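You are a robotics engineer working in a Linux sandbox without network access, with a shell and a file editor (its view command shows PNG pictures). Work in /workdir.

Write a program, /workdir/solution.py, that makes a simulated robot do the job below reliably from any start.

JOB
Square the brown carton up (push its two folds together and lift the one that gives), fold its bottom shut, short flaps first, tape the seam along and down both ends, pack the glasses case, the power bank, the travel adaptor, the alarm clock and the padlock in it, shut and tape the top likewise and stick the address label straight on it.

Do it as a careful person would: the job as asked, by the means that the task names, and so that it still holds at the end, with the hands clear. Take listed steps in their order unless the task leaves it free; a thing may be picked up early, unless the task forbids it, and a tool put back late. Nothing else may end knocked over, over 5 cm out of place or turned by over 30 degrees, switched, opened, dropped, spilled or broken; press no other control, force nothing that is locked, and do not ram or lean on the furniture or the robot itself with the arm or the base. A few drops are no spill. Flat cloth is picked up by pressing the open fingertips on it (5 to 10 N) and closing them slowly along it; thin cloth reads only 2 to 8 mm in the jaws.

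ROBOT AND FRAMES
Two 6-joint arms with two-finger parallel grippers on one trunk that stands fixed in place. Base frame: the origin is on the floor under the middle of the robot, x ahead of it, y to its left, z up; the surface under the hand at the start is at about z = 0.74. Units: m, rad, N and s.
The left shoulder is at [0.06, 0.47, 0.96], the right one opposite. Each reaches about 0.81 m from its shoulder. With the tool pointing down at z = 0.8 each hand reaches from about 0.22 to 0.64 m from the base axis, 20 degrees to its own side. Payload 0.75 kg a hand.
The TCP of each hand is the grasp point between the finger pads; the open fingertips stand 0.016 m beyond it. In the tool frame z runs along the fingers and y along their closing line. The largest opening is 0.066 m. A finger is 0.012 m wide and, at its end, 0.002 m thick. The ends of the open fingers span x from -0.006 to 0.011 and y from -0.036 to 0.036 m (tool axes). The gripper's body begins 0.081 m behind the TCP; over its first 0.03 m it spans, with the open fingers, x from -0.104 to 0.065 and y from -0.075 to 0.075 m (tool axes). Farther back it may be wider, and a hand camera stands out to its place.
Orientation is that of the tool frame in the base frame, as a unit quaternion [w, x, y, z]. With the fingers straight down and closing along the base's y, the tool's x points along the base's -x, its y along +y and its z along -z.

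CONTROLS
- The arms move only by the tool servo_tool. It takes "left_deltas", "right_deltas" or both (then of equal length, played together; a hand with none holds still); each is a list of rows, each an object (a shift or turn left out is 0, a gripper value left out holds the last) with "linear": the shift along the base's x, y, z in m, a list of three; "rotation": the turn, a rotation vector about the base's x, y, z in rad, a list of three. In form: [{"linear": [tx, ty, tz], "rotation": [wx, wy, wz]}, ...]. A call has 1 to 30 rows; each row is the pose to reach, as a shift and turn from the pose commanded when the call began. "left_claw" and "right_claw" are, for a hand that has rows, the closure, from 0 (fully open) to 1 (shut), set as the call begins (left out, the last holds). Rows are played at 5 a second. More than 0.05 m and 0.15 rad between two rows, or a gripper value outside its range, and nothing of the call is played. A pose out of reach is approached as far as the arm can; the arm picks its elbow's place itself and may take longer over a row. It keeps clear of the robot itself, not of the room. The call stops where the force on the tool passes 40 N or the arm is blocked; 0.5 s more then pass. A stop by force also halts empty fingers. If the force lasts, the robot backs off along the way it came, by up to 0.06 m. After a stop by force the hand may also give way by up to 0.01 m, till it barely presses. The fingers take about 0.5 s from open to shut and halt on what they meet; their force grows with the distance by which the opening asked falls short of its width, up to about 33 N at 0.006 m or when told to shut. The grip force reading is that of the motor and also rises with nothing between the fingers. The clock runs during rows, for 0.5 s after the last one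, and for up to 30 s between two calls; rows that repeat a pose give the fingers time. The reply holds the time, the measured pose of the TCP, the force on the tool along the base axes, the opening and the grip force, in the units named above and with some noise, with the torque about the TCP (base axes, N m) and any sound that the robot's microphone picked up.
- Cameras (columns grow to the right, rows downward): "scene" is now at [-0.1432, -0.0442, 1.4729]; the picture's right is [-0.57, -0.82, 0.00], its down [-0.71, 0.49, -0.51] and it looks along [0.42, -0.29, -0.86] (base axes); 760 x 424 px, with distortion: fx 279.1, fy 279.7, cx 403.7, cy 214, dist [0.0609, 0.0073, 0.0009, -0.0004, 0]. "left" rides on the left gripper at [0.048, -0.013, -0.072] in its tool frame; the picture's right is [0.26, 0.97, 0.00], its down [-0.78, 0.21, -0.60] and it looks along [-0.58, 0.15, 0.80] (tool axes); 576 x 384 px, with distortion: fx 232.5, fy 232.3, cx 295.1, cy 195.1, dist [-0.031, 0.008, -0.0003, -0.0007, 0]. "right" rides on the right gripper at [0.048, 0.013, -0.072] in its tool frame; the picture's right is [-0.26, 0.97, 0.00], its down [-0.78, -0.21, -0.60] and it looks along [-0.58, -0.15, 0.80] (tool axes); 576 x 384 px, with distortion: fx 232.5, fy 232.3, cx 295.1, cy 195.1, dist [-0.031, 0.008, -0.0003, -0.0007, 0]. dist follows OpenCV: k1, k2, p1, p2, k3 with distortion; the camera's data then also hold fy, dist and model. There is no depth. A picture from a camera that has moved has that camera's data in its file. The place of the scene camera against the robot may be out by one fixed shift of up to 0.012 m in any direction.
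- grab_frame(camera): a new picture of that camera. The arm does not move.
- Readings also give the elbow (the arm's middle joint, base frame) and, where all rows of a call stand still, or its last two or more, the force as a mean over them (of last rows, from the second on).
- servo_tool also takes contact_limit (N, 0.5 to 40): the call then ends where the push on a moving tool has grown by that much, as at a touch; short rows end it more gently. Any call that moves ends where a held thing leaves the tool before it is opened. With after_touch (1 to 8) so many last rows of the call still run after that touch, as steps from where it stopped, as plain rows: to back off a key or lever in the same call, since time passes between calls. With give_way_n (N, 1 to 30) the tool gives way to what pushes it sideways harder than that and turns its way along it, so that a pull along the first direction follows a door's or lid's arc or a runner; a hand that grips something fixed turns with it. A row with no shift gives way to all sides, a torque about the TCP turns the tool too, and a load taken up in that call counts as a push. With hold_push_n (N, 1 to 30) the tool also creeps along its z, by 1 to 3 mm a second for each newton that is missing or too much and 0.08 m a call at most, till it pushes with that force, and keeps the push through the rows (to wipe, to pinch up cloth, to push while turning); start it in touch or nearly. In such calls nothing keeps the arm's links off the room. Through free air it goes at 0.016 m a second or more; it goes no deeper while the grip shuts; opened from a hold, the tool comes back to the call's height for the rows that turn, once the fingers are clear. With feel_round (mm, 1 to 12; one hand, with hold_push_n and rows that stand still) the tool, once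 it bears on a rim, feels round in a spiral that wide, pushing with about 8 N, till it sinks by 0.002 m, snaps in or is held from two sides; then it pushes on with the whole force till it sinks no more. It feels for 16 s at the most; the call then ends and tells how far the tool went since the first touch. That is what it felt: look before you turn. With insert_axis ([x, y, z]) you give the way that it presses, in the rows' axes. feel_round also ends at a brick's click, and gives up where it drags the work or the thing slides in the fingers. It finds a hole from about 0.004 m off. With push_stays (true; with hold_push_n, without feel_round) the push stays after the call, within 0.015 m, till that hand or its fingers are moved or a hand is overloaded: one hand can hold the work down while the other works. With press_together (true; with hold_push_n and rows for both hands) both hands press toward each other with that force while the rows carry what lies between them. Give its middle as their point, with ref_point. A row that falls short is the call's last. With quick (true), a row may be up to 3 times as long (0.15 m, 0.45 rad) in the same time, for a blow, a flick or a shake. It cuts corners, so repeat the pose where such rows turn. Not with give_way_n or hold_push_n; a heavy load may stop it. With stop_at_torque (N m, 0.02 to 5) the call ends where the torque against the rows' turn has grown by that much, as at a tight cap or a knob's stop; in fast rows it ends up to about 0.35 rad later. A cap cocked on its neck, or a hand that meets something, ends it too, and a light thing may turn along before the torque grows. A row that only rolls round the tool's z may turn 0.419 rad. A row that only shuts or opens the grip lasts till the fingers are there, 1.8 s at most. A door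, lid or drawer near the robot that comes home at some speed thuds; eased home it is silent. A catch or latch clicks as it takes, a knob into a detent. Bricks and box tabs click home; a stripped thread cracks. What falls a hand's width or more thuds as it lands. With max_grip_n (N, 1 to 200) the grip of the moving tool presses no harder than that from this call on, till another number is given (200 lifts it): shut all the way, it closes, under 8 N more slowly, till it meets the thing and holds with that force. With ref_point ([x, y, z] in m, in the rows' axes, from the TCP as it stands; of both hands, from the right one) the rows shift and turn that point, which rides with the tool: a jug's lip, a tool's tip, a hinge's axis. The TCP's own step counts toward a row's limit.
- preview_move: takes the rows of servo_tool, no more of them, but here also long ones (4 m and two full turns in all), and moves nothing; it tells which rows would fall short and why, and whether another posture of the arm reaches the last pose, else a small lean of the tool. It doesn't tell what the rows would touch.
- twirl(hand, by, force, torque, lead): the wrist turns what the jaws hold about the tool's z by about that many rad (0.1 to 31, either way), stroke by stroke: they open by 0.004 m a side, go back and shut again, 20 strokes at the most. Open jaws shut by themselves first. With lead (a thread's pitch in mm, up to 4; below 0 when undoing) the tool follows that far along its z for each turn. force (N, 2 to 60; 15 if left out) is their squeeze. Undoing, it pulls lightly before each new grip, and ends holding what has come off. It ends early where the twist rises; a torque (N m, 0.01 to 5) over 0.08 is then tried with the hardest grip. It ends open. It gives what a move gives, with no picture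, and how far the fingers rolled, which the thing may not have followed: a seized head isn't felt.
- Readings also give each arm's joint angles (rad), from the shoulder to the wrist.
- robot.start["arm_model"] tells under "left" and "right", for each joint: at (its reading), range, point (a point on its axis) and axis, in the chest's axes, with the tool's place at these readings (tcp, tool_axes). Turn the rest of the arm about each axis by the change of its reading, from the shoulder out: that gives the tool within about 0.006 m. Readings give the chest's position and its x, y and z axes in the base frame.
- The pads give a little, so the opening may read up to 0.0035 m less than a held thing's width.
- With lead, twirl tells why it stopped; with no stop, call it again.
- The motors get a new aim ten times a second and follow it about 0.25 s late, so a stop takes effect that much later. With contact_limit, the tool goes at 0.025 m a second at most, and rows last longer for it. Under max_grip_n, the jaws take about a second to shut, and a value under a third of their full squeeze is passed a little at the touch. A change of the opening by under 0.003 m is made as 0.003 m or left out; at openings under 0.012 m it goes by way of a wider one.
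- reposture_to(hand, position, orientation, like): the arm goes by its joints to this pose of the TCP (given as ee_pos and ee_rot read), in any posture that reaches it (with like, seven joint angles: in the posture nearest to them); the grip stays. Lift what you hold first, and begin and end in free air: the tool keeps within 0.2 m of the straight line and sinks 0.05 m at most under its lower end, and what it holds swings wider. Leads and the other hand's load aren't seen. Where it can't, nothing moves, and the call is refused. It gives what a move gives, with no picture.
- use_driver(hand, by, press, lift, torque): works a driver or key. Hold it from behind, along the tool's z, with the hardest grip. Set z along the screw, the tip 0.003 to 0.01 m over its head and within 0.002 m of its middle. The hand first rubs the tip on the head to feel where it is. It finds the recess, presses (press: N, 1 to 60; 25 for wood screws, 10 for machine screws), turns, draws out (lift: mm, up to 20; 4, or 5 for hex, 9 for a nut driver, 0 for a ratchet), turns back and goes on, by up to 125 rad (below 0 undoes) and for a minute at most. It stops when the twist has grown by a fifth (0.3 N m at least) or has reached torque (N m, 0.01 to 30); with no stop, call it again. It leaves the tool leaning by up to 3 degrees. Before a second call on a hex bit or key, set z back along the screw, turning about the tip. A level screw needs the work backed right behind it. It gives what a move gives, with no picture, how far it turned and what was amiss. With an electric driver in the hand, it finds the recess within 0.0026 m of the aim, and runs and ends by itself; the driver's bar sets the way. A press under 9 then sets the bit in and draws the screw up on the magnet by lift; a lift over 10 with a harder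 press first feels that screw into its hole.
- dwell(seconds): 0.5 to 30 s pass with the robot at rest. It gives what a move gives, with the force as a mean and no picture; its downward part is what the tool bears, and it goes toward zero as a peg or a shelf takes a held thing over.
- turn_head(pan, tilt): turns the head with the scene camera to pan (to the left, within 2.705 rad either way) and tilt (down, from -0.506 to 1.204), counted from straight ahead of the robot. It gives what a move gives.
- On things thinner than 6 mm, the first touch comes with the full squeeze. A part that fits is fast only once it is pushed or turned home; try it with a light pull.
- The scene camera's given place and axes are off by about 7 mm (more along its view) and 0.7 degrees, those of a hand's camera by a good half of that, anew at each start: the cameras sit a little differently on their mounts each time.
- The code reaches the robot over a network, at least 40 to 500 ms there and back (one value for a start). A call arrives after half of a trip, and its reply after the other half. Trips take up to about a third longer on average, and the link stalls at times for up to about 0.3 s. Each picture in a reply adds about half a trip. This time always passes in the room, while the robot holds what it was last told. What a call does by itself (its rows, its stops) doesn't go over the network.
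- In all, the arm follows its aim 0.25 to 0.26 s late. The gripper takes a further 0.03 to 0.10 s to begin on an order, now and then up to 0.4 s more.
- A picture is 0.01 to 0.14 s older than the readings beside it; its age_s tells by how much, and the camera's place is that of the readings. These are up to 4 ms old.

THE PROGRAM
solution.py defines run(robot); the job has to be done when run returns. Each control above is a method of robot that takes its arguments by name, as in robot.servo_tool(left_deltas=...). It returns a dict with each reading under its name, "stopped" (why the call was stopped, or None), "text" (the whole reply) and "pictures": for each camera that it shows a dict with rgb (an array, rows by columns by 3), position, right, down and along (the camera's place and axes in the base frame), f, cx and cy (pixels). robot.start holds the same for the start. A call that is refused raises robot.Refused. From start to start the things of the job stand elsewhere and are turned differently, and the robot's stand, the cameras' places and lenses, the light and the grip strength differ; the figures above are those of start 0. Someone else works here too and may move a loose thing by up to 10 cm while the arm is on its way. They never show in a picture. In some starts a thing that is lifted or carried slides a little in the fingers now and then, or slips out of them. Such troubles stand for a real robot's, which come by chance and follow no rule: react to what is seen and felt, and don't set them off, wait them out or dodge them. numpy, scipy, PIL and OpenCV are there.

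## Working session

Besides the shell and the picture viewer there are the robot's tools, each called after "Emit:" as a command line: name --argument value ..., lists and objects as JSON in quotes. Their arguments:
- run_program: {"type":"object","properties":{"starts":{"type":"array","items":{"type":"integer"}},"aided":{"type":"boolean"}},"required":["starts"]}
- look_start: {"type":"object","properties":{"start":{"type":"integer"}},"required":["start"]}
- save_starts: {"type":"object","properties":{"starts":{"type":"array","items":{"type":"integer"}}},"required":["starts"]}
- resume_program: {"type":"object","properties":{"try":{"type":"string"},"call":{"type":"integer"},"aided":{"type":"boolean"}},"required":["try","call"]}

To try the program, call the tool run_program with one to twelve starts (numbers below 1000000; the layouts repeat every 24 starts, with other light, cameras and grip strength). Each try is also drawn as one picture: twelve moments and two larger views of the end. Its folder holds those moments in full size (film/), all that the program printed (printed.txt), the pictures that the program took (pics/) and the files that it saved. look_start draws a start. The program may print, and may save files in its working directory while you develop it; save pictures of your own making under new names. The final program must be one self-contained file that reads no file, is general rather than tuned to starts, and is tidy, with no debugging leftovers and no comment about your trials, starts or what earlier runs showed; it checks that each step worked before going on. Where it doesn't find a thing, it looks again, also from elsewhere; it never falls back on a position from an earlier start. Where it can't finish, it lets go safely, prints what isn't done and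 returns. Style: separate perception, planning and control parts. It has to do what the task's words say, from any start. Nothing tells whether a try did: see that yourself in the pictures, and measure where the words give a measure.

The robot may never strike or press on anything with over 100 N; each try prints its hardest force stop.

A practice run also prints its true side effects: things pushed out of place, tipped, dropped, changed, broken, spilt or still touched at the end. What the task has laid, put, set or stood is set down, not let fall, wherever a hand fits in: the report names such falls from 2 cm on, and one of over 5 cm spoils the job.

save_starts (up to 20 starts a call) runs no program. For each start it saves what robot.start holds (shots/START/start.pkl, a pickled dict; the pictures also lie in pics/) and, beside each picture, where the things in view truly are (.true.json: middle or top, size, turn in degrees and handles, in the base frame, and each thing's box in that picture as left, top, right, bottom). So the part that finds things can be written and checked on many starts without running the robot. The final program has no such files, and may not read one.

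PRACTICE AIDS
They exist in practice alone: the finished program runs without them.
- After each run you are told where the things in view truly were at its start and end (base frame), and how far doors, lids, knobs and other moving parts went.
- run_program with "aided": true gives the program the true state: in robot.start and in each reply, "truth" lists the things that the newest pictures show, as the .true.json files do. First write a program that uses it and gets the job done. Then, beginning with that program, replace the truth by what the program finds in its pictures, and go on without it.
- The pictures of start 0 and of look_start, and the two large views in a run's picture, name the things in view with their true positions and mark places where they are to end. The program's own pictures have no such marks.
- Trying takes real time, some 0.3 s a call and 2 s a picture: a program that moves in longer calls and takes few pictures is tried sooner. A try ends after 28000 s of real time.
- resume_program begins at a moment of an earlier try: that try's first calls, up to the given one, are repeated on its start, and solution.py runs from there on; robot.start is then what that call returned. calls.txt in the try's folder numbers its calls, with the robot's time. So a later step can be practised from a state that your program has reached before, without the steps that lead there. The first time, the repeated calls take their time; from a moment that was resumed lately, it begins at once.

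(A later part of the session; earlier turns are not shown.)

```bash
cd /workdir; cat dev/build; cat dev/hooks.py; cat dev/ev; cat dev/gl; cat dev/drops
```

```text
#!/bin/bash
# dev/build : the final program ; dev/build dev : the dev script
cd /workdir
if [ "$1" = dev ]; then printf "import sys; sys.path.insert(0,'/workdir/dev')\nfrom core import *\ndef run(robot): whole(robot${2:+,$2})\n" > solution.py
else python3 - <<'P'
import glob
open('solution.py','w').write('\n\n\n'.join(open(f).read().strip('\n') for f in sorted(glob.glob('src/*.py')))+'\n')
P
fi
import os,sys,glob,pickle,time
class Dev: n=0; truth={}; clock=0; quiet=False; job=None
_call=Rig.call
def _logged(s,control,**a):
    Dev.n+=1; r=_call(s,control,**a); Dev.clock=r.get('clock',Dev.clock)
    for t in r.get('truth',[]): Dev.truth[t['name']]=dict(t,n=Dev.n)
    if control in('servo_tool','reposture_to'):
        for k in SIDES:
            if k+'_deltas' in a or a.get('hand')==k:
                h=s.arms[k]; p,R=h.pose; dp,dR=h.aim
                print(f"[{Dev.n} t={Dev.clock:.0f}] {k[0]} p={p.round(3)} e={((p-dp)*1000).round().astype(int)} re={deg(rotvec_of(R@dR.T)).round().astype(int)} f={np.round(r[k+'_wrist_force']).astype(int)} op={h.opening}")
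    for l in r['text'].split('\n'):
        if l.startswith(('heard','stopped')) or 'leant' in l or 'out of reach' in l: print('   >>',Dev.n,l[:150])
    if control=='grab_frame':
        c=a['camera']; os.makedirs('my',exist_ok=True); p=r['pictures'][c]; name=f'my/{Dev.n:03d}_{c}'; cv2.imwrite(name+'.png',p['rgb'][:,:,::-1])
        pickle.dump({'pic':{k:v for k,v in p.items() if k!='rgb'},'truth':r.get('truth'),'arms':{k:dict(s.arms[k].__dict__) for k in SIDES},'scene_error':s.scene_error},open(name+'.pkl','wb'))
    return r
Rig.call=_logged
def save(rig):
    os.makedirs('st',exist_ok=True); rb=rig.robot; rig.robot=None
    pickle.dump((Dev.job or rig,Dev.n,Dev.truth),open(f'st/{Dev.n}.pk','wb')); rig.robot=rb
def _saving(f):
    def g(s,*a,**k):
        try: return f(s,*a,**k)
        finally: save(s)
    return g
for _n in('play','reposture','wait'): setattr(Rig,_n,_saving(getattr(Rig,_n)))
def flaps(*only):
    out=[]; o2=[]
    for n,t in Dev.truth.items():
        if t['n']!=Dev.n: continue
        if 'now' in t:
            if abs(t['now'])>0.5: out.append(f"{n.replace('brown carton ','').replace(' flap','').replace(' wall','').replace(' bottom','B').replace(' top','T')}={t['now']:g}")
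        elif n=='brown carton' or any(o in n for o in only) or ('tape' in n and 'gun' not in n): o2.append(f"{n.split()[-1]} {t.get('centre',t.get('top'))} yaw {t.get('yaw')} tilt {t.get('tilt')}")
    print('    T',' '.join(sorted(out)),'|','; '.join(o2))
def see(rig,c='scene',*only):
    rig.call('grab_frame',camera=c); flaps(*only); save(rig)
def begin(robot,state=None):
    sys.stdout=open('log.txt','w',buffering=1); rig=Rig(robot)
    if state:
        f=glob.glob(f"/workdir/runs/{state[0]:03d}_*{state[2] if len(state)>2 else str()}/st/{state[1]}.pk*")[0]; d=pickle.load(open(f,'rb'))
        if f.endswith('pk'):
            o,Dev.n,Dev.truth=d; getattr(o,'rig',o).robot=robot; return o
        Dev.n,Dev.truth=d['n'],d['truth']
        for k,h in rig.arms.items(): e=d[k]; h.offsets=e['off']; h.commanded=e['cp'],e['cR']; h.posture=e['dq']; h.direction=e['dir']; h.reading=e['q']; h.read_position=e['rp']; h.opening=e['open']
        rig.right.mount=np.r_[rad([-0.41,-0.37,0.13]),0.0047,0.0001,-0.0033]; rig.left.mount=np.r_[rad([-0.14,-0.25,0.33]),0,-0.0003,0.0044]
    return rig
def errs(j):
    o=[]
    for k,f in j.bench.places.items():
        t=Dev.truth.get({'label':'address label','carton':'brown carton left wall','gun':'tape gun'}.get(k,k))
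        if t and f and k!='carton':
            c=f.moved(w=0.0135*(k=='padlock')); o.append(f"{k.split()[-1][:4]} {((c.origin-t['centre'])[:2]*1000).round().astype(int)} {wrap(f.yaw-t['yaw'],90):.0f}")
    print('ERR',Dev.n,'; '.join(o))
_solve=Calibration.solve
def _s(s):
    r=_solve(s); print('CAL share',round(r,2)); return r
Calibration.solve=_s
_plan_move=plan_move
def plan_move(name,*a):
    c=_plan_move(name,*a); print('MOVE',name,c and (c.side,c.hold,c.spot)); return c
def ctruth():
    T=Dev.truth; o={}
    for k,t in T.items():
        if 'now' in t and t['n']>=Dev.n-1: o[k.replace('brown carton ','').replace(' flap','').replace(' wall','').replace(' bottom','B').replace(' top','T')]=t['now']
    t=T.get('brown carton'); s=f"{t['centre']} yaw {t['yaw']+90:.1f} tilt {t.get('tilt')}" if t and t['n']>=Dev.n-1 else ''
    return s+' '+' '.join(f'{k}={v:g}' for k,v in o.items() if abs(v)>0.5)
_fc=Bench.fit_carton
def _fit(s,*a,**k):
    r=_fc(s,*a,**k); print('FIT',Dev.n,s.places['carton'],np.round(r,1),'| T',ctruth()); return r
Bench.fit_carton=_fit
def steps(robot,cls,todo,state=None):
    import traceback
    j=begin(robot,state)
    if state: j.__class__=cls
    else: j=cls(robot)
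    Dev.job=j
    try:
        for s in todo:
            print('STEP',getattr(s,'__name__',s),Dev.n); save(j.rig)
            if isinstance(s,str): j.attempt(getattr(j,s))
            else: s(j)
        print('DONE',Dev.n); save(j.rig)
    except Exception: print('FAILED',Dev.n,''.join(traceback.format_exc().splitlines(True)[-12:]))
Dev.watch=None
def _watching(f):
    def g(s,*a,**k):
        r=f(s,*a,**k)
        if Dev.watch:
            for c in Dev.watch: s.call('grab_frame',camera=c)
            print('  T',ctruth())
        return r
    return g
Rig.move=_watching(Rig.move); Rig.wait=_watching(Rig.wait)
def watch(*c):
    def f(j): Dev.watch=c
    return f
def fin(j): Dev.watch=None; j.withdraw(); j.rig.call('grab_frame',camera='scene'); print('  T',ctruth())

def gtruth(j):
    T=Dev.truth; t=T.get('red tape gun'); b=T.get('brown carton inside') 
    if not t or t['n']!=Dev.n or not j.rig.right.taken: return ''
    p,R=j.rig.right.pose; G=R@gun_in_hand(GUN_DROOP).T
    c=vec(*t['centre']); a=unit(c-vec(*t['handles'][0])); Gt=spin(np.cross(unit(G@vec(0.0939,0.0179,0)),a))@G; rt=c+Gt@ROLLER
    F=Frame(*b['top'][:2],wrap(b['yaw']+90,180)) if b and b['n']==Dev.n else j.carton
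    return f"roller {(F.local(rt)*1000).round()} box {F} z {b['top'][2] if b else 0} {'' if b and b['n']==Dev.n else 'old'}"
_w2=Rig.move
def _mv(s,*a,**k):
    r=_w2(s,*a,**k)
    if Dev.watch and Dev.job.rig.right.taken and Dev.job.rig.right.taken[0]=='gun': print('  G',gtruth(Dev.job))
    return r
Rig.move=_mv

def whole(robot,state=None,first=0,last=99,extra={}):
    "the whole job, or steps first..last after a resume"
    import traceback
    j=begin(robot,state)
    if state: j.__class__=Labelling
    else: j=Labelling(robot)
    Dev.job=j; t0=time.process_time()
    try:
        for k,(what,*step) in list(enumerate(job_steps(j)))[first:last+1]:
            print('STEP',k,what,Dev.n,'t=%.0f cpu=%.0f'%(Dev.clock,time.process_time()-t0)); save(j.rig); Dev.watch=extra.get(k)
            j.attempt(*step)
        print('DONE',Dev.n,'t=%.0f cpu=%.0f'%(Dev.clock,time.process_time()-t0)); save(j.rig)
    except Exception: print('FAILED',Dev.n,''.join(traceback.format_exc().splitlines(True)[-12:]))

_lg=Preparation.let_go
def _let(s):
    import traceback
    e=sys.exc_info()
    if e[0]: print('WHERE',Dev.n,e[0].__name__,' '.join(f'{f.name}:{f.lineno}' for f in traceback.extract_tb(e[2]) if '/src/' in f.filename))
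    return _lg(s)
Preparation.let_go=_let
_si=Taping.sight
def _sight(s,top):
    r=_si(s,top); print('SIGHT',s.carton,((r.frame.origin-s.carton.origin)@s.carton.R*1000).round()[:2],round((r.top-top)*1000)); return r
Taping.sight=_sight
_st=Taping.stick
def _stick(s,line,place,tries):
    n=Dev.n; r=_st(s,line,place,tries)
    if Dev.n-n>1 or r is None: print('STUCK',round(place[0],3),round(place[1],3),f'x{Dev.n-n}','' if r else 'NO')
    return r
Taping.stick=_stick
_fb=Taping.find_bare
def _bare(s,top):
    r=_fb(s,top); print('BARE',r); return r
Taping.find_bare=_bare
_pp=plan_push
def plan_push(name,f,*a):
    r=_pp(name,f,*a); print('PUSH',Dev.n,name,f,round(a[-1]-0.4,1),r and (r[0],(r[1][2][0]-r[1][1][0]).round(3))); return r
_pl=Labelling.peel
def _peel(s,skew):
    if type(s.rig.robot).__name__!='FR' and getattr(Dev,'prepeel',1):
        s.rig.travel('left',s.bench.places['label'].poses(peeling(skew))[-1],claw=1); print('PRE',Dev.n+1,end=' '); shows_label(s.bench.look('left'),s.bench.places['label'])
    return _pl(s,skew)
Labelling.peel=_peel
Bench.gun_rest='side'
def gun_truth(t):
    c,h=vec(*t['centre']),vec(*t['handles'][0]); d=c-h; tilt=t.get('tilt',0)
    rest='side' if tilt<30 else 'wrong side' if tilt>150 else 'edge' if d[2]>0.024 else 'back'
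    m=GUN_RESTS[rest][0]@vec(0.0939,0.0179,0)
    return Frame(*c[:2],heading(d)-heading(m)),rest
_rf=Bench.refind
def _refind(s,name,view):
    r=_rf(s,name,view)
    t=Dev.truth.get('red tape gun')
    if name=='gun' and t: 
        f,rest=gun_truth(t); print('GUN',Dev.n,view.side,r,s.gun_rest,'| T',f,rest,t['centre'][2],t['handles'][0][2],t.get('tilt'),'' if t['n']==Dev.n else 'old')
        if getattr(Dev,'gun_aid',0) and t['n']==Dev.n and (rest!=s.gun_rest or r is None or r.gap(f)[0]>0.03 or r.gap(f)[1]>15):
            r,s.gun_rest=place([view],resting_gun(rest,gun_solids()),f,is_gun,reaches=(14,8,4,2))[0],rest; print('GUN fixed',r)
    return r
Bench.refind=_refind
def drops(robot,state,count=6,seed=0,top=HIGH_TOP,watch=None,aid=0):
    "let the gun go at random points of its way, and recover"
    import traceback
    j=begin(robot,state); j.__class__=Labelling; Dev.job=j; rig=j.rig; rng=np.random.default_rng(seed); Dev.gun_aid=aid
    try:
        for k in range(count):
            j.attempt(j.return_gun); j.withdraw(); j.find_standing(top,SHUT,FOLDED); j.take_gun()
            above=j.carton.moved(w=-0.04).pose(taping(rng.choice((-0.1,-0.1,-0.05)),rng.choice((0.05,0.1)),rng.uniform(0,15),top))
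            legs=list(plan_swing(rig.right.posture,above,rig.gap('right')))
            last=best_postures('right',*stacked([above]),legs[-1] if legs else rig.right.posture)[1][0]
            n=rng.choice((1,2,2,2)) if legs else 0
            for q in legs[:n]: rig.travel('right',q,margin=0.015)
            path=paced('right',plan_route('right',rig.right.posture,(legs+[last])[n],rig.gap('right'),0.015),0.6); m=rng.integers(2,len(path)-1)
            print('STEP',k,'drop',Dev.n,'t=0',n,m,len(path)); rig.play({'right':path[:m-1]})
            try: rig.play({'right':path[m-1:m+3]},{'right':0})
            except Trouble: pass
            rig.right.empty(); save(rig); j.let_go(); Dev.watch=watch
            j.attempt(j.return_gun); Dev.watch=None
        print('DONE',Dev.n); save(rig)
    except Exception: print('FAILED',Dev.n,''.join(traceback.format_exc().splitlines(True)[-12:]))
#!/bin/bash
# dev/ev RUN : the events of whole runs
for d in /workdir/runs/$1*; do echo "== $(basename $d)"; grep -E '^[a-z_]+: |^FAILED|^DONE|^WHERE|^BARE|thud|crack|^PUSH|LABEL|^STEP' $d/log.txt | sed -E 's/^STEP ([0-9]+) [a-z ]+ ([0-9]+) t=.*/<\1:\2>/; s/^ +>> //; s/^STUCK/ST/; s/  +/ /g; s/stopped in row [0-9]+ //; s/; the commanded.*//; s/\(the readings.*//; s/^BARE \[\]/B0/; s/^WHERE ([0-9]+) (Trouble|Stopped)/@\1/; s/(attempt|repeat|<genexpr>|move|play):[0-9]+ ?//g; s/^FAILED ([0-9]+).*/FAILED \1/; s/the force on the tool passed its limit at/F/' | cut -c1-${2:-130} | awk '{k=$0; if(k ~ /^@/) sub(/^@[0-9]+/,"",k); if(k ~ /^(ST|B)/ || seen[k]++<2) print}' | tr '\n' ' '; echo; done
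#!/bin/bash
grep -E "^STEP|^GUN|^WHERE|^DONE|^FAILED|^[a-z_]+: " /workdir/runs/$1*/log.txt | sed -E 's/(attempt|move|play):[0-9]+ ?//g; s/\(the readings.*//; s/; the commanded.*//; s/([0-9]\.[0-9]{3})[0-9]/\1/g; s/ 0\.[0-9]+ 0\.[0-9]+ [0-9]+ (old)?$/ \1/' | cut -c1-125 | head -${2:-60}
#!/bin/bash
printf "import sys; sys.path.insert(0,'/workdir/dev')\nfrom core import *\ndef run(robot): drops(robot,$1)\n" > /workdir/solution.py
```

```bash
cd /workdir; cat src/00_head.py src/25_things.py src/34_finding.py
```

```text
"""Erect, pack, tape and label a carton with two arms.

Parts, in order: geometry, arm model, perception, planning, control, the job's steps.
Lengths are in m, forces in N; angles are in degrees, except joint angles and rotation vectors (rad).
"""
from collections import namedtuple
from contextlib import suppress
from functools import partial
from itertools import product

import cv2
import numpy as np
from scipy.ndimage import minimum_filter
from scipy.sparse.csgraph import dijkstra
from scipy.spatial import ConvexHull, KDTree
from scipy.spatial.transform import Rotation

SIDES = ('left', 'right')
TABLE_Z = 0.74


class Trouble(Exception):
    """A step did not go as it should."""


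class Failure(Exception):
    """A step cannot be done; trying it again is of no use."""


# ======================================================================== the things

BOARD = 0.0035
INNER_U, INNER_W = 0.25, 0.195                 # the carton's inside, along the seam and across it
HALF_U, HALF_W = (INNER_U + BOARD) / 2, (INNER_W + BOARD) / 2
HALF_HEIGHT, FLAP = 0.0485, 0.099
HIGH_TOP = 0.9363                              # the shut face while the carton stands on its open flaps
LOW_TOP = 0.8398                               # and while it stands on its shut bottom
FLOOR = TABLE_Z + 2 * BOARD
# places (u, depth under the top) that the tape has to cover, from the right end wall over the seam to the left one
SEAM = np.array([(-0.1285, 0.031), (-0.1285, 0.012)] + [(u, 0) for u in np.linspace(-0.116, 0.116, 12)]
                + [(0.1285, 0.012), (0.1285, 0.031)])

Item = namedtuple('Item', 'length width height rounding')
ITEMS = {'glasses case': Item(0.14, 0.052, 0.034, 0.008), 'power bank': Item(0.092, 0.048, 0.022, 0.005),
         'travel adaptor': Item(0.048, 0.048, 0.038, 0.004), 'alarm clock': Item(0.056, 0.054, 0.025, 0.004),
         'padlock': Item(0.037, 0.038, 0.018, 0.002)}
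SHACKLE = 0.027                                # how far it stands out of the padlock's body, along W

GUN_Z = 0.769                                  # the gun's middle plane while it lies on its side
GUN_MASS, GUN_CENTRE = 0.37, vec(0.03, 0, 0)
HANDLE_Y = -0.017
# the ways that the gun can rest on the table: its axes in a frame whose W runs from handle to roll, and its origin's height
GUN_RESTS = {'side': (np.eye(3), GUN_Z), 'wrong side': (turn(X, 180), GUN_Z),
             'edge': (turn(Y, -6) @ turn(X, 90), 0.786), 'back': (turn(Y, -21) @ turn(X, -90), 0.788)}
ROLLER, ROLLER_RADIUS = vec(0.143, -0.048, 0), 0.012
LABEL_Z, LABEL_LENGTH, LABEL_WIDTH = 0.815, 0.13, 0.092


def tube(shear, upper=(0, 0, 0, 0), lower=(0, 0, 0, 0)):
    """The carton's walls and flaps, with the tube's axis along z and the long walls along y.

    shear is the angle of the short walls (90 is square). The flaps' angles (0 is open, 90 shut, None left out)
    come in the order near, left, far, right.
    """
    across = INNER_W * vec(sin(shear), -cos(shear), 0)
    ring = np.array([-INNER_U * Y, INNER_U * Y, INNER_U * Y + 2 * across, 2 * across - INNER_U * Y]) / 2 - across / 2
    panels = []
    for wall in range(4):
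        a, b = ring[wall], ring[(wall + 1) % 4]
        along, half = unit(b - a), norm(b - a) / 2
        out = np.cross(Z, along)
        middle, hinge = (a + b + BOARD * out) / 2, HALF_HEIGHT - BOARD * (wall % 2)
        panels.append(middle + brick((-half, half), (-BOARD / 2, BOARD / 2), (-hinge, hinge)) @ [along, out, Z])
        for end, angle in ((Z, upper[wall]), (-Z, lower[wall])):
            if angle is not None:
                axes = [along, cos(angle) * out + sin(angle) * end, cos(angle) * end - sin(angle) * out]
                flap = brick((0.003 - half, half - 0.003), (-BOARD / 2, BOARD / 2), (0, FLAP))
                panels.append(middle + hinge * end + flap @ axes)
    return panels


def lying_carton(frame, shear):
    """The panels of the tube that lies on a long wall, whose middle is the frame's origin."""
    centre = vec(0, -INNER_W / 2 * cos(shear), TABLE_Z + BOARD + INNER_W / 2 * sin(shear))
    return [frame.world(centre + panel @ [Z, Y, -X]) for panel in tube(shear)]


def standing_carton(frame, top, upper=(0, 0, 0, 0), shear=90):
    """The panels of the carton that stands round the frame's origin, with its upper creases below this top."""
    lower = (0, 0, 0, 0) if top == HIGH_TOP else (90, None, 90, None)
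    return [frame.world(panel + (top - BOARD / 2 - HALF_HEIGHT) * Z) for panel in tube(shear, upper, lower)]


def open_carton_block(frame):
    return Block(frame, (-0.105, 0.105), (-0.132, 0.132), (0, LOW_TOP + FLAP + 0.005))


def item_solid(name):
    length, width, height, rounding = ITEMS[name]
    return brick((-length / 2, length / 2), (-width / 2, width / 2), (TABLE_Z, TABLE_Z + height), rounding)


def item_block(name, frame):
    length, width, height, _ = ITEMS[name]
    return Block(frame, (-length / 2, length / 2 + SHACKLE * (name == 'padlock')), (-width / 2, width / 2), (0, TABLE_Z + height))


def gun_solids():
    """The gun's handle and roll. Its x runs from handle to roll, its z along the roll's axis."""
    return [brick((-0.15, -0.025), (-0.028, -0.006), (-0.017, 0.017), 0.005), drum(0.04, 0.011, 0.055, (-0.024, 0.0245))]


def tape_solids():
    """The tape on the gun: the roll, the free span, and the turn round the roller."""
    span = np.array([(x, y + d, z) for x, y in ((0.0872, 0.035), (0.1323, -0.0534)) for d in (0, 0.001) for z in (-0.024, 0.024)])
    return [gun_solids()[1], span, drum(*ROLLER[:2], ROLLER_RADIUS, (-0.024, 0.024))]


def resting_gun(rest, solids):
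    axes, z = GUN_RESTS[rest]
    return [solid @ axes.T + z * Z for solid in solids]


def gun_blocks(frame, rest='side'):
    parts = resting_gun(rest, [brick((-0.02, 0.157), (-0.062, 0.066), (-0.029, 0.028)),
                               brick((-0.152, 0), (-0.03, -0.004), (-0.019, 0.019))])
    return {name: block_round(frame, part) for name, part in zip(('gun', 'gun handle'), parts)}


def label_solid(z):
    return brick((-LABEL_LENGTH / 2, LABEL_LENGTH / 2), (-LABEL_WIDTH / 2, LABEL_WIDTH / 2), (z, z + 0.0005))


def feeder_block(label):
    return Block(label, (-LABEL_LENGTH / 2, 0.08), (-0.06, 0.06), (0, LABEL_Z + 0.002))


# ======================================================================== perception: finding things

# for each item: its colour, one that it shows at least in part, and one that it never shows
ITEM_LOOKS = {'glasses case': (is_purple, is_purple, is_green), 'power bank': (is_navy_or_its_gloss, is_navy, is_green),
              'travel adaptor': (is_white_or_shaded, is_white, is_green),
              'alarm clock': (either(is_green, is_white, is_pale_green), is_green, is_purple),
              'padlock': (either(is_brass, is_board), is_brass, is_red_or_orange)}


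def morphed(mask, kind, width):
    """A mask with its gaps closed or its strips removed, up to a width in cells."""
    disc = cv2.getStructuringElement(cv2.MORPH_ELLIPSE, (int(width) | 1,) * 2)
    return cv2.morphologyEx(mask.astype(np.uint8), kind, disc, borderType=cv2.BORDER_CONSTANT, borderValue=0) > 0


def patches(view, colour, z, area, step=0.003, closing=0.0, opening=0.006):
    """The patches of a colour on the level z, without gaps and strips up to a width; largest first, as points."""
    grid = level_grid(area[:2], area[2:], z, step)
    mask = morphed(morphed(view.shows(colour, grid), cv2.MORPH_CLOSE, closing / step), cv2.MORPH_OPEN, opening / step)
    _, labels, stats, _ = cv2.connectedComponentsWithStats(mask.astype(np.uint8), connectivity=4)
    return [grid[labels == 1 + i] for i in np.argsort(-stats[1:, cv2.CC_STAT_AREA])[:30]]


def rectangle(points):
    """The least rectangle round some points: a frame with W along its longer side, its length and its width."""
    centre, (a, b), angle = cv2.minAreaRect(points[:, :2].astype(np.float32))
    return Frame(*centre, angle + 90 * (b > a)), max(a, b), min(a, b)


def find_table(view):
    """The table's edges: least and most x, least and most y, and its turn."""
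    parts = patches(view, is_table, TABLE_Z, (0.1, 1.4, -1.4, 0.8), 0.005)
    points = np.concatenate([part for part in parts if len(part) > 0.15 * len(parts[0])])
    low, high = np.percentile(points, (0.3, 99.7), axis=0)
    return vec(low[0], high[0], low[1], high[1], 0)


def find_flat_carton(view, table):
    """The frame of the flat carton, or None."""
    area = table[0] + 0.012, 0.8, table[2] + 0.02, table[3] - 0.02
    for points in patches(view, is_board, TABLE_Z + 0.01, area, 0.004, 0.02, 0.16)[:2]:
        middle = rectangle(points)[0]
        guess = Frame(middle.x, middle.y, wrap(middle.yaw - 90, 180)).moved(u=INNER_W / 2)
        frame, share = place([view], lying_carton(BASE, 2), guess, is_board, (0.03, 0.03, 8), reaches=(12, 8, 4, 2))
        if share > 0.4:
            return frame
    return None


def place(views, solids, guess, colour, spread=(0.02, 0.02, 20), **options):
    """Fit solids that stand in a frame; gives the frame and the share of their contour that agrees."""
    values, share = fit(views, lambda v: [Frame(*v).world(solid) for solid in solids], (guess.x, guess.y, guess.yaw),
                        spread, colour, **options)
    return Frame(*values), share


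def pixels_for(view, length, point):
    return length * view.focal[0] / norm(point - view.position)


def footprints(view, colour, area, height, step):
    """A grid on the table, with 1 where a thing of this colour and height may stand, -1 where not, 0 if unseen."""
    grid = level_grid(area[:2], area[2:], TABLE_Z, step)
    pixels = view.project(grid + np.multiply.outer((0.15, 0.5, 0.85), height * Z)[:, None, None])
    values, inside = view.colours(pixels), view.inside(pixels)
    own = np.array([morphed(level, cv2.MORPH_CLOSE, 0.012 / step) for level in colour(*values) & inside])
    return grid, np.where((inside & ~own & ~is_dark(*values)).any(0), -1, own.mean(0) ** 0.5).astype(np.float32)


def find_item(view, name, area, cover=(), step=0.003):
    """The frame of an item within this area of the table, but not behind the blocks `cover`; or None."""
    item, (colour, telltale, rival) = ITEMS[name], ITEM_LOOKS[name]
    grid, own = footprints(view, colour, area, item.height, step)
    telling, rivalling = (view.shows(c, grid + 0.6 * item.height * Z).astype(np.float32) for c in (telltale, rival))
    telling[own == 0] = 0.5
    allowed = in_sight(view.position, grid + item.height * Z, cover)
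    extent = step * (int(item.length / 2 / step) + 8.5)
    window = level_grid((step / 2 - extent, extent), (step / 2 - extent, extent), 0, step)
    best = 0.35, None
    for yaw in range(0, 180 if item.length > 1.5 * item.width else 90, 10):
        beyond = (np.abs(Frame(0, 0, yaw).local(window)[..., :2]) - (item.length / 2, item.width / 2)).max(-1)
        inner, ring = (part / part.sum() for part in (beyond < 0, (beyond > 0.003) & (beyond < 0.012)))
        score = allowed * (cv2.filter2D(own, -1, inner - ring) / 2 + np.minimum(cv2.filter2D(own, -1, inner) - 0.3, 0)
                           + np.minimum(3 * cv2.filter2D(telling - 3 * rivalling, -1, inner) - 0.5, 0))
        if score.max() > best[0]:
            best = score.max(), Frame(*grid.reshape(-1, 3)[score.argmax(), :2], yaw)
    if best[1] is None:
        return None
    guess = toward_shackle(view, best[1]) if name == 'padlock' else best[1]
    reach = max(pixels_for(view, 0.015, guess.at(0, 0, TABLE_Z)), 4)
    return place([view], [item_solid(name)], guess, colour, (0.012, 0.012, 8), reaches=np.geomspace(reach, 2, 5))[0]


def shows_inside(view, name, carton):
    """Whether a view from above shows an item's colour in the open carton."""
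    floor = carton.world(level_grid((-0.09, 0.09), (-0.115, 0.115), FLOOR + 0.02, 0.003))
    colour = is_white_or_shaded if name == 'travel adaptor' else ITEM_LOOKS[name][1]
    return morphed(view.shows(colour, floor), cv2.MORPH_OPEN, 3).sum() > 30


def toward_shackle(view, body):
    """The padlock's frame, turned so that W points to the steel beside its body."""
    shackle = level_grid((0.027, 0.043), (-0.012, 0.013), TABLE_Z + 0.01, 0.003).reshape(-1, 3)
    frames = [body.moved(yaw=yaw) for yaw in range(0, 360, 5)]
    r, b, light = view.colours(view.project(np.array([frame.world(shackle) for frame in frames])))
    steel = np.where((r > 0.3) | (r < 0) | (np.abs(b + 0.15) > 0.25) | (light < -1.1), 0, r - b).mean(1)
    return frames[np.argmax(sum(np.roll(steel, shift) for shift in range(-2, 3)))]


def find_gun(view, area):
    """The frame of the tape gun that lies on its side, or None."""
    found = [(None, 0.33)]
    for points in patches(view, is_red_or_orange, GUN_Z + 0.01, area, closing=0.03)[:2]:
        centre = points.mean(0)
        axis = np.linalg.svd(points - centre, full_matrices=False)[2][0]
        for way in (axis, -axis):
            guess = Frame(*centre[:2], heading(way) - 10).moved(w=-0.005)
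            reach = max(pixels_for(view, 0.015, centre), 8)
            found.append(place([view], resting_gun('side', gun_solids()), guess, is_gun, reaches=(reach, reach / 2, 3, 2)))
    return max(found, key=lambda result: result[1])[0]


def find_fallen_gun(view, area):
    """The tape gun's frame, or None, and the way that it rests."""
    found = [(0, None, 'side')]
    for points, rest in product(patches(view, is_red_or_orange, GUN_Z + 0.01, area, closing=0.03)[:2], GUN_RESTS):
        def shape(values):
            return [Frame(*values).world(solid) for solid in resting_gun(rest, gun_solids() + tape_solids()[1:])]

        def score(values):
            return coverage(view, shape(values), is_gun)

        centre = points.mean(0)
        guess = max((Frame(*centre[:2], yaw).moved(w=-0.02).numbers for yaw in range(0, 360, 20)), key=score)
        reach = max(pixels_for(view, 0.012, centre), 6)
        frame, share = place([view], resting_gun(rest, gun_solids()), Frame(*slid_over(view, shape, guess, is_gun)), is_gun,
                             reaches=(reach, reach / 2, 3, 2))
        found.append((score(frame.numbers) / pixels_for(view, 0.1, centre) ** 2 + share - 0.7, frame, rest))
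    return max(found, key=lambda result: result[0])[1:]


def find_roller(view, roller, axes):
    """Where the roller of the held gun is, given about where it should be and the gun's axes; or None."""
    def shape(values):
        return [roller + values[:3] + (solid - ROLLER) @ (axes @ spin(values[3:])).T for solid in tape_solids()]

    values, share = fit([view], shape, np.zeros(6), (0.008,) * 3 + (0.02, 0.05, 0.02), is_tape_or_its_rim, (8, 6, 4, 3, 2))
    return roller + values[:3] if share > 0.25 else None


def find_seam(view, frame, top):
    """The frame of the shut carton, set onto the dark line between its long flaps and its right edge; or None."""
    frames = [frame.moved(w, 0, yaw) for w in np.arange(-0.02, 0.02, 0.001) for yaw in np.arange(-4, 4.1, 0.4)]
    strip = level_grid((-0.006, 0.007), (-0.115, 0.04), top, 0.006)
    light = view.colours(view.project(np.array([f.world(strip) for f in frames])))[2]
    darkness = np.clip(np.minimum(light[:, 0], light[:, 2]) - light[:, 1], -0.05, 0.3).mean(1)
    if darkness.max() < 0.04:
        return None
    seam = frames[darkness.argmax()]
    face = brick((-HALF_W, HALF_W), (-HALF_U, HALF_U), (top - BOARD, top))
    return seam.moved(u=fit([view], lambda v: [seam.moved(u=v[0]).world(face)], [0], [0.01], is_board, (6, 3, 2))[0][0])


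def shows_tape(view, frame, top, number, turned=0):
    """Whether a place of the seam is yellower than the board beside it; the tall carton may be turned over by an angle."""
    u, depth = SEAM[number]
    w, middle = np.arange(-0.08, 0.081, 0.004), (TABLE_Z + top) / 2 * Z
    points = middle + (np.outer(w, X) + (0, u, top - depth) - middle) @ turn(Y, turned)
    r, b, light = view.colours(view.project(frame.world(points)))
    seen = either(is_board, is_tape)(r, b, light)
    strip, beside = (r - b)[seen & (np.abs(w) < 0.015)], (r - b)[seen & (np.abs(w) > 0.035)]
    return len(strip) > 1 and len(beside) > 1 and np.median(strip) - np.median(beside) > 0.22


def find_label(view, z, area):
    """The frame of the label on the level z, with W along it and away from the robot; or None."""
    found, paper = [(None, 0.4)], either(is_white, is_green)
    for points in patches(view, paper, z, area, closing=0.012)[:4]:
        guess, length, width = rectangle(points)
        if 0.7 < length / LABEL_LENGTH < 1.3 and 0.7 < width / LABEL_WIDTH < 1.3:
            found.append(place([view], [label_solid(z)], Frame(guess.x, guess.y, wrap(guess.yaw, 180)), paper,
                               cover=is_purple))
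    return max(found, key=lambda result: result[1])[0]


def shows_label(view, frame):
    """Whether the label lies in this frame on its feeder."""
    points = frame.world(level_grid((-0.02, 0.05), (-0.035, 0.036), LABEL_Z, 0.005))
    return view.shows(either(is_white_or_shaded, is_green), points).mean() > 0.3


def find_card(view, table, label):
    """A block round the card that stands at the back of the table, or None."""
    feeder = label.world(brick((-0.08, 0.09), (-0.07, 0.07), (TABLE_Z, LABEL_Z + 0.01)))
    for points in patches(view, is_white, TABLE_Z, (0.6, 1.0, table[2] + 0.1, table[3] - 0.1), closing=0.02)[:1]:
        points = points[np.isinf(entry_depth(feeder, view.position, points - view.position))]
        if len(points) > 1000:
            corners = points[ConvexHull(points[:, :2]).vertices]
            edges = np.roll(corners, -1, 0) - corners
            foot = np.argmax(-edges[:, 1] - np.abs(edges[:, 0]))
            frame = Frame(*corners[foot, :2], heading(edges[foot]) + 90)
            w, u, _ = frame.local(points).T
            return Block(frame, (-0.005, 0.15), (u[w < 0.04].min() - 0.01, u[w < 0.04].max() + 0.01), (0, 1.02))
    return None
```

```bash
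cd /workdir; cat src/55_bench.py src/60_job.py
```

```text
# ======================================================================== what is known of the bench

class Bench:
    """Keeps track of the table and the things on it from pictures, and tells the rig what is in its way."""

    def __init__(self, rig):
        self.rig = rig
        self.tints = {}                # how each camera renders the table top
        self.table = None
        self.overview = None           # the scene camera's latest picture
        self.places = {}               # the frames of the carton, the gun, the label and the items on the table
        self.gun_rest = 'side'

    def look(self, camera='scene'):
        view = self.rig.look(camera)
        if camera not in self.tints:
            self.tints[camera] = table_colour([view])
        view.table_colour = self.tints[camera]
        if camera == 'scene':
            self.overview = view
        return view

    def note(self, name, frame, solids=None):
        """Record where a thing is; None if it has left the table. The carton's size comes from its solids."""
        if name == 'carton':
            blocks = {name: block_round(frame, frame.local(np.concatenate(solids)))}
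        else:
            shape = {'gun': partial(gun_blocks, rest=self.gun_rest), 'label': lambda f: {'feeder': feeder_block(f)}}
            blocks = shape.get(name, lambda f: {name: item_block(name, f)})(frame or BASE)
        self.places[name] = frame
        self.rig.blocks.update(blocks)
        if frame is None:
            for key in blocks:
                del self.rig.blocks[key]

    def blocks(self, *without):
        return ROBOT_BODY + [block for name, block in self.rig.blocks.items() if name not in ('table', *without)]

    def fixed_blocks(self):
        return self.blocks('carton', *ITEMS)

    def loose_blocks(self, without):
        return [block for name, block in self.rig.blocks.items() if name in ITEMS and name != without]

    def area(self, near=None, reach=0.14):
        """The part of the table that is searched: all in front of the card, or what lies round a frame."""
        whole = vec(self.table[0] + 0.005, 0.78, self.table[2] + 0.01, self.table[3] - 0.005)
        if near is None:
            return whole
        return np.clip(vec(near.x - reach, near.x + reach, near.y - reach, near.y + reach), whole[[0, 0, 2, 2]], whole[[1, 1, 3, 3]])

    def find(self, name, view, near=None):
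        if name == 'carton':
            return find_flat_carton(view, self.table)
        if name == 'gun':
            return find_gun(view, self.area(near, 0.3))
        if name == 'label':
            return find_label(view, LABEL_Z, self.area(near, 0.2))
        cover = [block for key, block in self.rig.blocks.items() if key in ('feeder', 'card') and view.side is None]
        return find_item(view, name, self.area(near, 0.11 + ITEMS[name].length / 2), cover)

    def refind(self, name, view):
        """Look for a thing, first round its last place. That was seen from closer by, so it stands if it is near."""
        last = self.places[name]
        if name == 'gun':
            frame, self.gun_rest = find_fallen_gun(view, self.area())
            return frame
        frame = self.find(name, view, last) or self.find(name, view)
        return last if frame and last and name in ITEMS and frame.gap(last)[0] < 0.025 else frame

    def in_view(self, *blocks):
        """Which of SPOTS the scene camera sees, past the robot, the feeder, the carton and these blocks."""
        view, blocks = self.overview, [self.rig.blocks['feeder'], self.rig.blocks['carton'], *blocks]
        points = SPOTS * (1, 1, 0) + (TABLE_Z + 0.015) * Z + 0.025 * np.array([X, -X, Y, -Y])[:, None]
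        return (in_sight(view.position, points, blocks) & ~view.shows(is_dark, points)).all(0)

    def survey(self, view):
        """Note everything in a picture of the bench as it is set out; gives the names of what it does not show."""
        for name in ('carton', 'gun', 'label', *ITEMS):
            frame = self.find(name, view)
            if frame:
                self.note(name, frame, lying_carton(frame, 2))
            if frame and name == 'label':
                self.rig.blocks['card'] = find_card(view, self.table, frame) or self.rig.blocks['card']
        return [name for name in ('carton', 'gun', 'label', *ITEMS) if name not in self.places]

    def calibrate(self, scene, hands):
        """Correct the arms and cameras by these pictures; whether the result agrees with them."""
        for side, views in hands.items():
            self.tints[side] = table_colour(views)
            for view in views:
                view.table_colour = self.tints[side]
        things = {name: (self.places[name], item_solid(name)[None], ITEM_LOOKS[name][0], is_dark) for name in ITEMS}
        things['label'] = self.places['label'], label_solid(LABEL_Z)[None], either(is_white, is_green), is_purple
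        things['carton'] = self.places['carton'], np.array(lying_carton(BASE, 2)), is_board, is_dark
        calibration = Calibration(scene, hands, self.table, things)
        if calibration.solve() < 0.65:
            return False
        self.table, self.rig.scene_error = calibration.values['table'], calibration.values['scene']
        for side in hands:
            self.rig.arms[side].recalibrate(calibration.values[side, 'offsets'], calibration.values[side, 'mount'])
        return True

    def fit_carton(self, shape, guesses, spread):
        """Fit shape(frame, *rest) from each guess (x, y, yaw, *rest), note the best fit and give its rest."""
        def solids(values):
            return shape(Frame(*values[:3]), *values[3:])

        def best_of(starts):
            fits = [fit([view], solids, start, spread, is_board, (16, 10, 6, 3, 2)) for start in starts]
            return max(fits, key=lambda result: coverage(view, solids(result[0])) + 200 * result[1])

        view = self.look()
        values, share = best_of(guesses)
        if share < 0.5:
            likeliest = sorted(guesses, key=lambda guess: -coverage(view, solids(guess)))[:4]
            values, share = best_of([values] + [slid_over(view, solids, guess) for guess in likeliest])
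        if share < 0.25:
            raise Trouble('the carton is not to be made out')
        self.note('carton', Frame(*values[:3]), solids(values))
        return values[3:]


# ======================================================================== the job: getting ready, moving things

def succeeds(step, *arguments, **options):
    with suppress(Trouble):
        step(*arguments, **options)
        return True
    return False


class Preparation:
    """The first steps: look round, calibrate, and make room for the carton."""

    def __init__(self, robot):
        self.rig = Rig(robot)
        self.bench = Bench(self.rig)
        self.plan = {}                 # for each stage of the work, the stage and its site
        self.misses = dict.fromkeys(ITEMS, 0)      # how often in a row the taking of each item was begun in vain

    @property
    def carton(self):
        return self.bench.places['carton']

    def attempt(self, step, *arguments, tries=5):
        """Do a step; after trouble, let go and do it again. Every step begins by looking at how things stand."""
        for _ in range(tries):
            try:
                return step(*arguments)
            except Failure:
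                raise
            except Exception as trouble:
                print(f'{step.__name__}: {trouble}')
                self.let_go()
        raise Failure(f'{step.__name__} does not succeed')

    def repeat(self, step, *arguments):
        """Attempt a step that moves an item, for as long as it finds one to move."""
        if all(self.attempt(step, *arguments, tries=7) for _ in range(5 * len(ITEMS))):
            raise Failure('the items do not get to their places')

    def let_go(self):
        """Stop pushing, put back what the hands hold and take them clear."""
        for _ in range(4):
            succeeds(self.rig.press, left=ZERO, right=ZERO)
            free = [side for side in SIDES if succeeds(self.free_hand, side)]
            if [side for side in free if succeeds(self.park, side)] == list(SIDES):
                return
        raise Failure('the hands do not get clear')

    def park(self, side):
        self.withdraw(side)
        self.rig.reposture(side, AWAY)

    def free_hand(self, side):
        arm = self.rig.arms[side]
        if arm.opening < 0.008:
            arm.empty()
        if arm.taken:
            self.set_down(side, *arm.taken)
        else:
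            self.rig.grip(side, closure_for(arm.opening + 0.013), max_grip_n=200)
            succeeds(self.rig.back_off, side)

    def give_up(self):
        """Lower what could not be put back until it rests on something, and let go of it there."""
        for side, arm in self.rig.arms.items():
            if arm.taken:
                succeeds(self.rig.move, 0.03, contact_limit=12, **{side: shifted(arm.aim, (arm.taken[2][-1][0] - arm.aim[0]) * Z)})
                arm.empty()
        with suppress(Failure):
            self.let_go()

    def withdraw(self, *sides):
        """Take the hands out of the scene camera's view."""
        for side in sides or SIDES:
            self.rig.travel(side, AWAY, claw=0)

    def look_round(self):
        rig, bench = self.rig, self.bench
        rig.blocks.update(unknown=Block(BASE, (0, 2), (-2, 2), (0, 0.84)), card=Block(BASE, (0.66, 2), (-2, 2), (0, 1.02)))
        for side, arm in rig.arms.items():
            rig.reposture(side, arm.posture - vec(0, 0.08, 0, 0, 0, 0))
        self.withdraw()
        for pan, tilt in ((-0.25, 0.85), (0.1, 0.95), (-0.6, 0.9), (-0.25, 0.85)):
            rig.call('turn_head', pan=pan, tilt=tilt)
            view = bench.look()
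            if bench.table is None:
                bench.table = find_table(view)
            missing = bench.survey(view)
            if not missing and pan == -0.25:
                del rig.blocks['unknown']
                return
        raise Trouble('not found: ' + ', '.join(missing))

    def calibrate(self):
        rig, bench = self.rig, self.bench
        scene = bench.look()
        bench.survey(scene)
        items = np.mean([bench.places[name].at(0, 0, TABLE_Z) for name in ITEMS], 0)
        targets = {'left': (items + self.carton.at(0, 0.1, TABLE_Z)) / 2, 'right': self.carton.at(0, 0, TABLE_Z)}
        rig.blocks['unknown'] = Block(BASE, (0, 2), (-2, 2), (0, 0.82))
        hands = {side: [] for side in SIDES}
        for side in SIDES:
            for posture in calibration_postures(rig.look(side), targets[side], bench.blocks()):
                rig.travel(side, posture)
                hands[side].append(rig.look(side))
            self.withdraw(side)
        del rig.blocks['unknown']
        if not bench.calibrate(scene, hands):
            raise Trouble('the cameras do not agree')
        bench.survey(bench.look())
        self.plan = plan_sites(bench.table, bench.fixed_blocks(), self.carton, bench.places['label'])

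    def look_closer(self, side, target, facing, distances, slant=57):
        """A hand camera's picture of a point on a surface that faces this way."""
        rig = self.rig
        rig.travel(side, viewing_postures(rig.look(side), target, facing, distances, self.bench.blocks(), slant)[0])
        view = self.bench.look(side)
        self.withdraw(side)
        return view

    def seek(self, name, view):
        """Note where a thing lies on the table. If the overview does not show it, the hands' cameras look round."""
        bench = self.bench
        for side, x, y in ((None, 0, 0), ('right', 0.55, -0.45), ('left', 0.55, 0.1), ('right', 0.4, -0.8)):
            frame = bench.refind(name, self.look_closer(side, vec(x, y, TABLE_Z), Z, (0.3, 0.45), 35) if side else view)
            if frame and self.rig.blocks['carton'].distance(frame.at(0, 0, TABLE_Z + 0.08)) > 0:
                return bench.note(name, frame)
        raise Trouble(f'the {name} is not to be seen')

    def relocate(self, *names):
        """Look for things with the arms out of the way."""
        self.withdraw()
        view = self.bench.look()
        for name in names:
            self.seek(name, view)

    def home_in(self, side, name, hold):
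        """Bring a hand over an item, guided by its camera; gives the item's frame."""
        rig, bench, frame = self.rig, self.bench, self.bench.places[name]
        symmetry = 360 / len(holds(name, True))
        rig.travel(side, frame.pose(grasping(*hold[:3], 0, 0.07)), [frame.pose(grasping(*hold))], claw=0)
        for look in range(4):
            seen = bench.find(name, bench.look(side), frame)
            if seen is None:
                raise Trouble(f'the {name} is not under the hand')
            seen = Frame(seen.x, seen.y, frame.yaw + wrap(seen.yaw - frame.yaw, symmetry))
            bench.note(name, seen)
            (distance, angle), frame = frame.gap(seen), seen
            if distance > 0.03 or angle > 35:
                raise Trouble(f'the {name} is not where it was')
            if look and distance < 0.005 and angle < 6:
                break
            rig.move(**{side: frame.pose(grasping(*hold[:3], 0, 0.055))}, claws={side: closure_for(ITEMS[name].width + 0.018)})
        return frame

    def take(self, side, name, hold):
        """Grasp an item and lift it a little."""
        rig, arm = self.rig, self.rig.arms[side]
        self.misses[name] += 1
        frame = self.home_in(side, name, hold)
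        grasp = frame.pose(grasping(*hold))
        rig.move(0.05, **{side: frame.pose(grasping(*hold, 0.04))})
        grasp = shifted(grasp, np.clip(arm.aim[0] - arm.pose[0], -0.005, 0.005) * (1, 1, 0))
        rig.move(0.05, **{side: grasp})
        if arm.pose[0][2] > grasp[0][2] + 0.014:
            raise Trouble(f'the fingers do not get down beside the {name}')
        rig.grip(side, 1, 5, max_grip_n=200)
        if not ITEMS[name].width - 0.018 < arm.opening < MAX_OPENING - 0.003:
            raise Trouble(f'the fingers missed the {name}')
        self.misses[name] = 0
        block = item_block(name, frame)
        points = frame.world(np.outer(block.centre[0] + vec(-1, 0, 1) * (block.half[0] - 0.02), X) + (TABLE_Z + 0.025) * Z)
        arm.held = np.c_[(points - grasp[0]) @ grasp[1], np.full(3, 0.025)]
        arm.taken = name, frame, from_above(grasp)
        self.bench.note(name, None)
        rig.move(0.08, **{side: shifted(grasp, 0.055 * Z)})

    def release(self, side):
        arm = self.rig.arms[side]
        if arm.opening < 0.008:
            raise Trouble(f'the {arm.taken[0]} slipped out')
        self.rig.grip(side, closure_for(arm.opening + 0.016))
        arm.empty()

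    def set_down(self, side, name, frame, way):
        """Put what a hand holds on the table."""
        self.rig.travel(side, way[0], way[1:], margin=0.01)
        self.rig.move(0.06, **{side: way[1:]})
        self.release(side)
        self.bench.note(name, frame)
        self.rig.move(0.1, **{side: shifted(way[-1], 0.06 * unit(Z - way[-1][1][:, 2]))})

    def carry(self, name, wanted, by_stages=True):
        """Bring an item to one of the spots that are wanted, or at least to the other hand; whether there was a way."""
        bench = self.bench
        if self.nudge(name):
            return True
        move = plan_move(name, bench.places[name], wanted, bench.in_view(), bench.table, bench.blocks(*ITEMS),
                         bench.loose_blocks(name), by_stages)
        if move:
            self.withdraw(SIDES[move.side == 'left'])
            self.take(move.side, name, move.hold)
            self.set_down(move.side, name, move.spot, from_above(move.spot.pose(grasping(*move.hold))))
        return bool(move)

    def nudge(self, name):
        """Push an item that is hard to grasp, or was missed twice, to a better place; whether that was done."""
        rig, bench = self.rig, self.bench
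        frame, fixed, loose = bench.places[name], bench.blocks(*ITEMS), bench.loose_blocks(name)
        ease = -0.4 if self.misses[name] > 1 else ease_of_taking(name, frame, fixed, loose)
        plan = ease < 0.1 and plan_push(name, frame, bench.table, fixed, loose, ease + 0.4)
        if plan:
            side, (above, start, end) = plan
            self.misses[name] = 0
            self.withdraw(SIDES[side == 'left'])
            rig.travel(side, above, [start, end], claw=1, margin=0.015)
            rig.move(0.04, **{side: [start, end]})
            rig.move(0.06, **{side: shifted(end, 0.01 * unit(start[0] - end[0]) + 0.05 * Z)})
        return bool(plan)

    def for_packing(self, name, spots, carton):
        """Which spots let the right hand take an item for packing while the carton stands open in this frame."""
        blocks = self.bench.blocks('carton', name) + [open_carton_block(carton)]
        return rate_holds('right', name, holds(name, True), spots, self.bench.table, blocks) > 0.7

    def flat_slide(self):
        return plan_flat_slide(self.carton, self.plan['square'][1], self.bench.table, self.bench.fixed_blocks())

    def make_room(self):
        """Move the items that lie where the carton or the arms will pass."""
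        swept = [stage.swept(site) for stage, site in self.plan.values()]
        swept += [np.c_[frame.world(FLAT_PRINT), np.full(len(FLAT_PRINT), 0.01)]
                  for frames, _ in self.flat_slide() for frame in frames]
        self.repeat(self.clear_next, np.concatenate(swept + [gun_stage().swept(self.bench.places['gun'])]))

    def clear_next(self, swept):
        """Move the easiest of the items that lie in the way, or that the carton would cut off; whether there was one."""
        self.relocate(*ITEMS)
        places, fixed = self.bench.places, self.bench.fixed_blocks()
        later = fixed + [open_carton_block(self.plan['pack'][1])]
        to_push = [name for name in ITEMS if ease_of_taking(name, places[name], fixed, []) < 0.1]
        swept = np.vstack([swept] + [np.r_[places[name].at(0, 0, TABLE_Z), 0.12] for name in to_push])
        in_the_way = [name for name in ITEMS if not out_of_the_way(name, places[name].numbers[None], swept)[0]
                      or ease_of_taking(name, places[name], later, []) < 0.2]
        if in_the_way and not any(self.put_aside(name, swept) for name in self.easiest_first(in_the_way)):
            raise Trouble('there is no way to move the ' + ', '.join(in_the_way))
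        return bool(in_the_way)

    def put_aside(self, name, swept):
        """Carry an item out of the way, if possible to where it can be packed from; whether there was a way."""
        by_left = rate_holds('left', name, plain_holds(name), SPOTS, self.bench.table, self.bench.blocks(name)) > 0.7
        wanted = np.maximum(3.0 * by_left, 4.0 * self.for_packing(name, SPOTS, self.plan['pack'][1]))
        wanted *= self.bench.in_view(open_carton_block(self.plan['pack'][1]))
        return self.carry(name, wanted * out_of_the_way(name, SPOTS, swept + (0, 0, 0, 0.01)))

    def easiest_first(self, names):
        """Among items that are as easy to take, those on the left come first, since the others are handed across."""
        places, fixed = self.bench.places, self.bench.blocks(*ITEMS)
        return sorted(names, key=lambda name: -places[name].y - ease_of_taking(name, places[name], fixed, self.bench.loose_blocks(name)))
```

```bash
cd /workdir; dev/build dev
```

```text
(no output)
```

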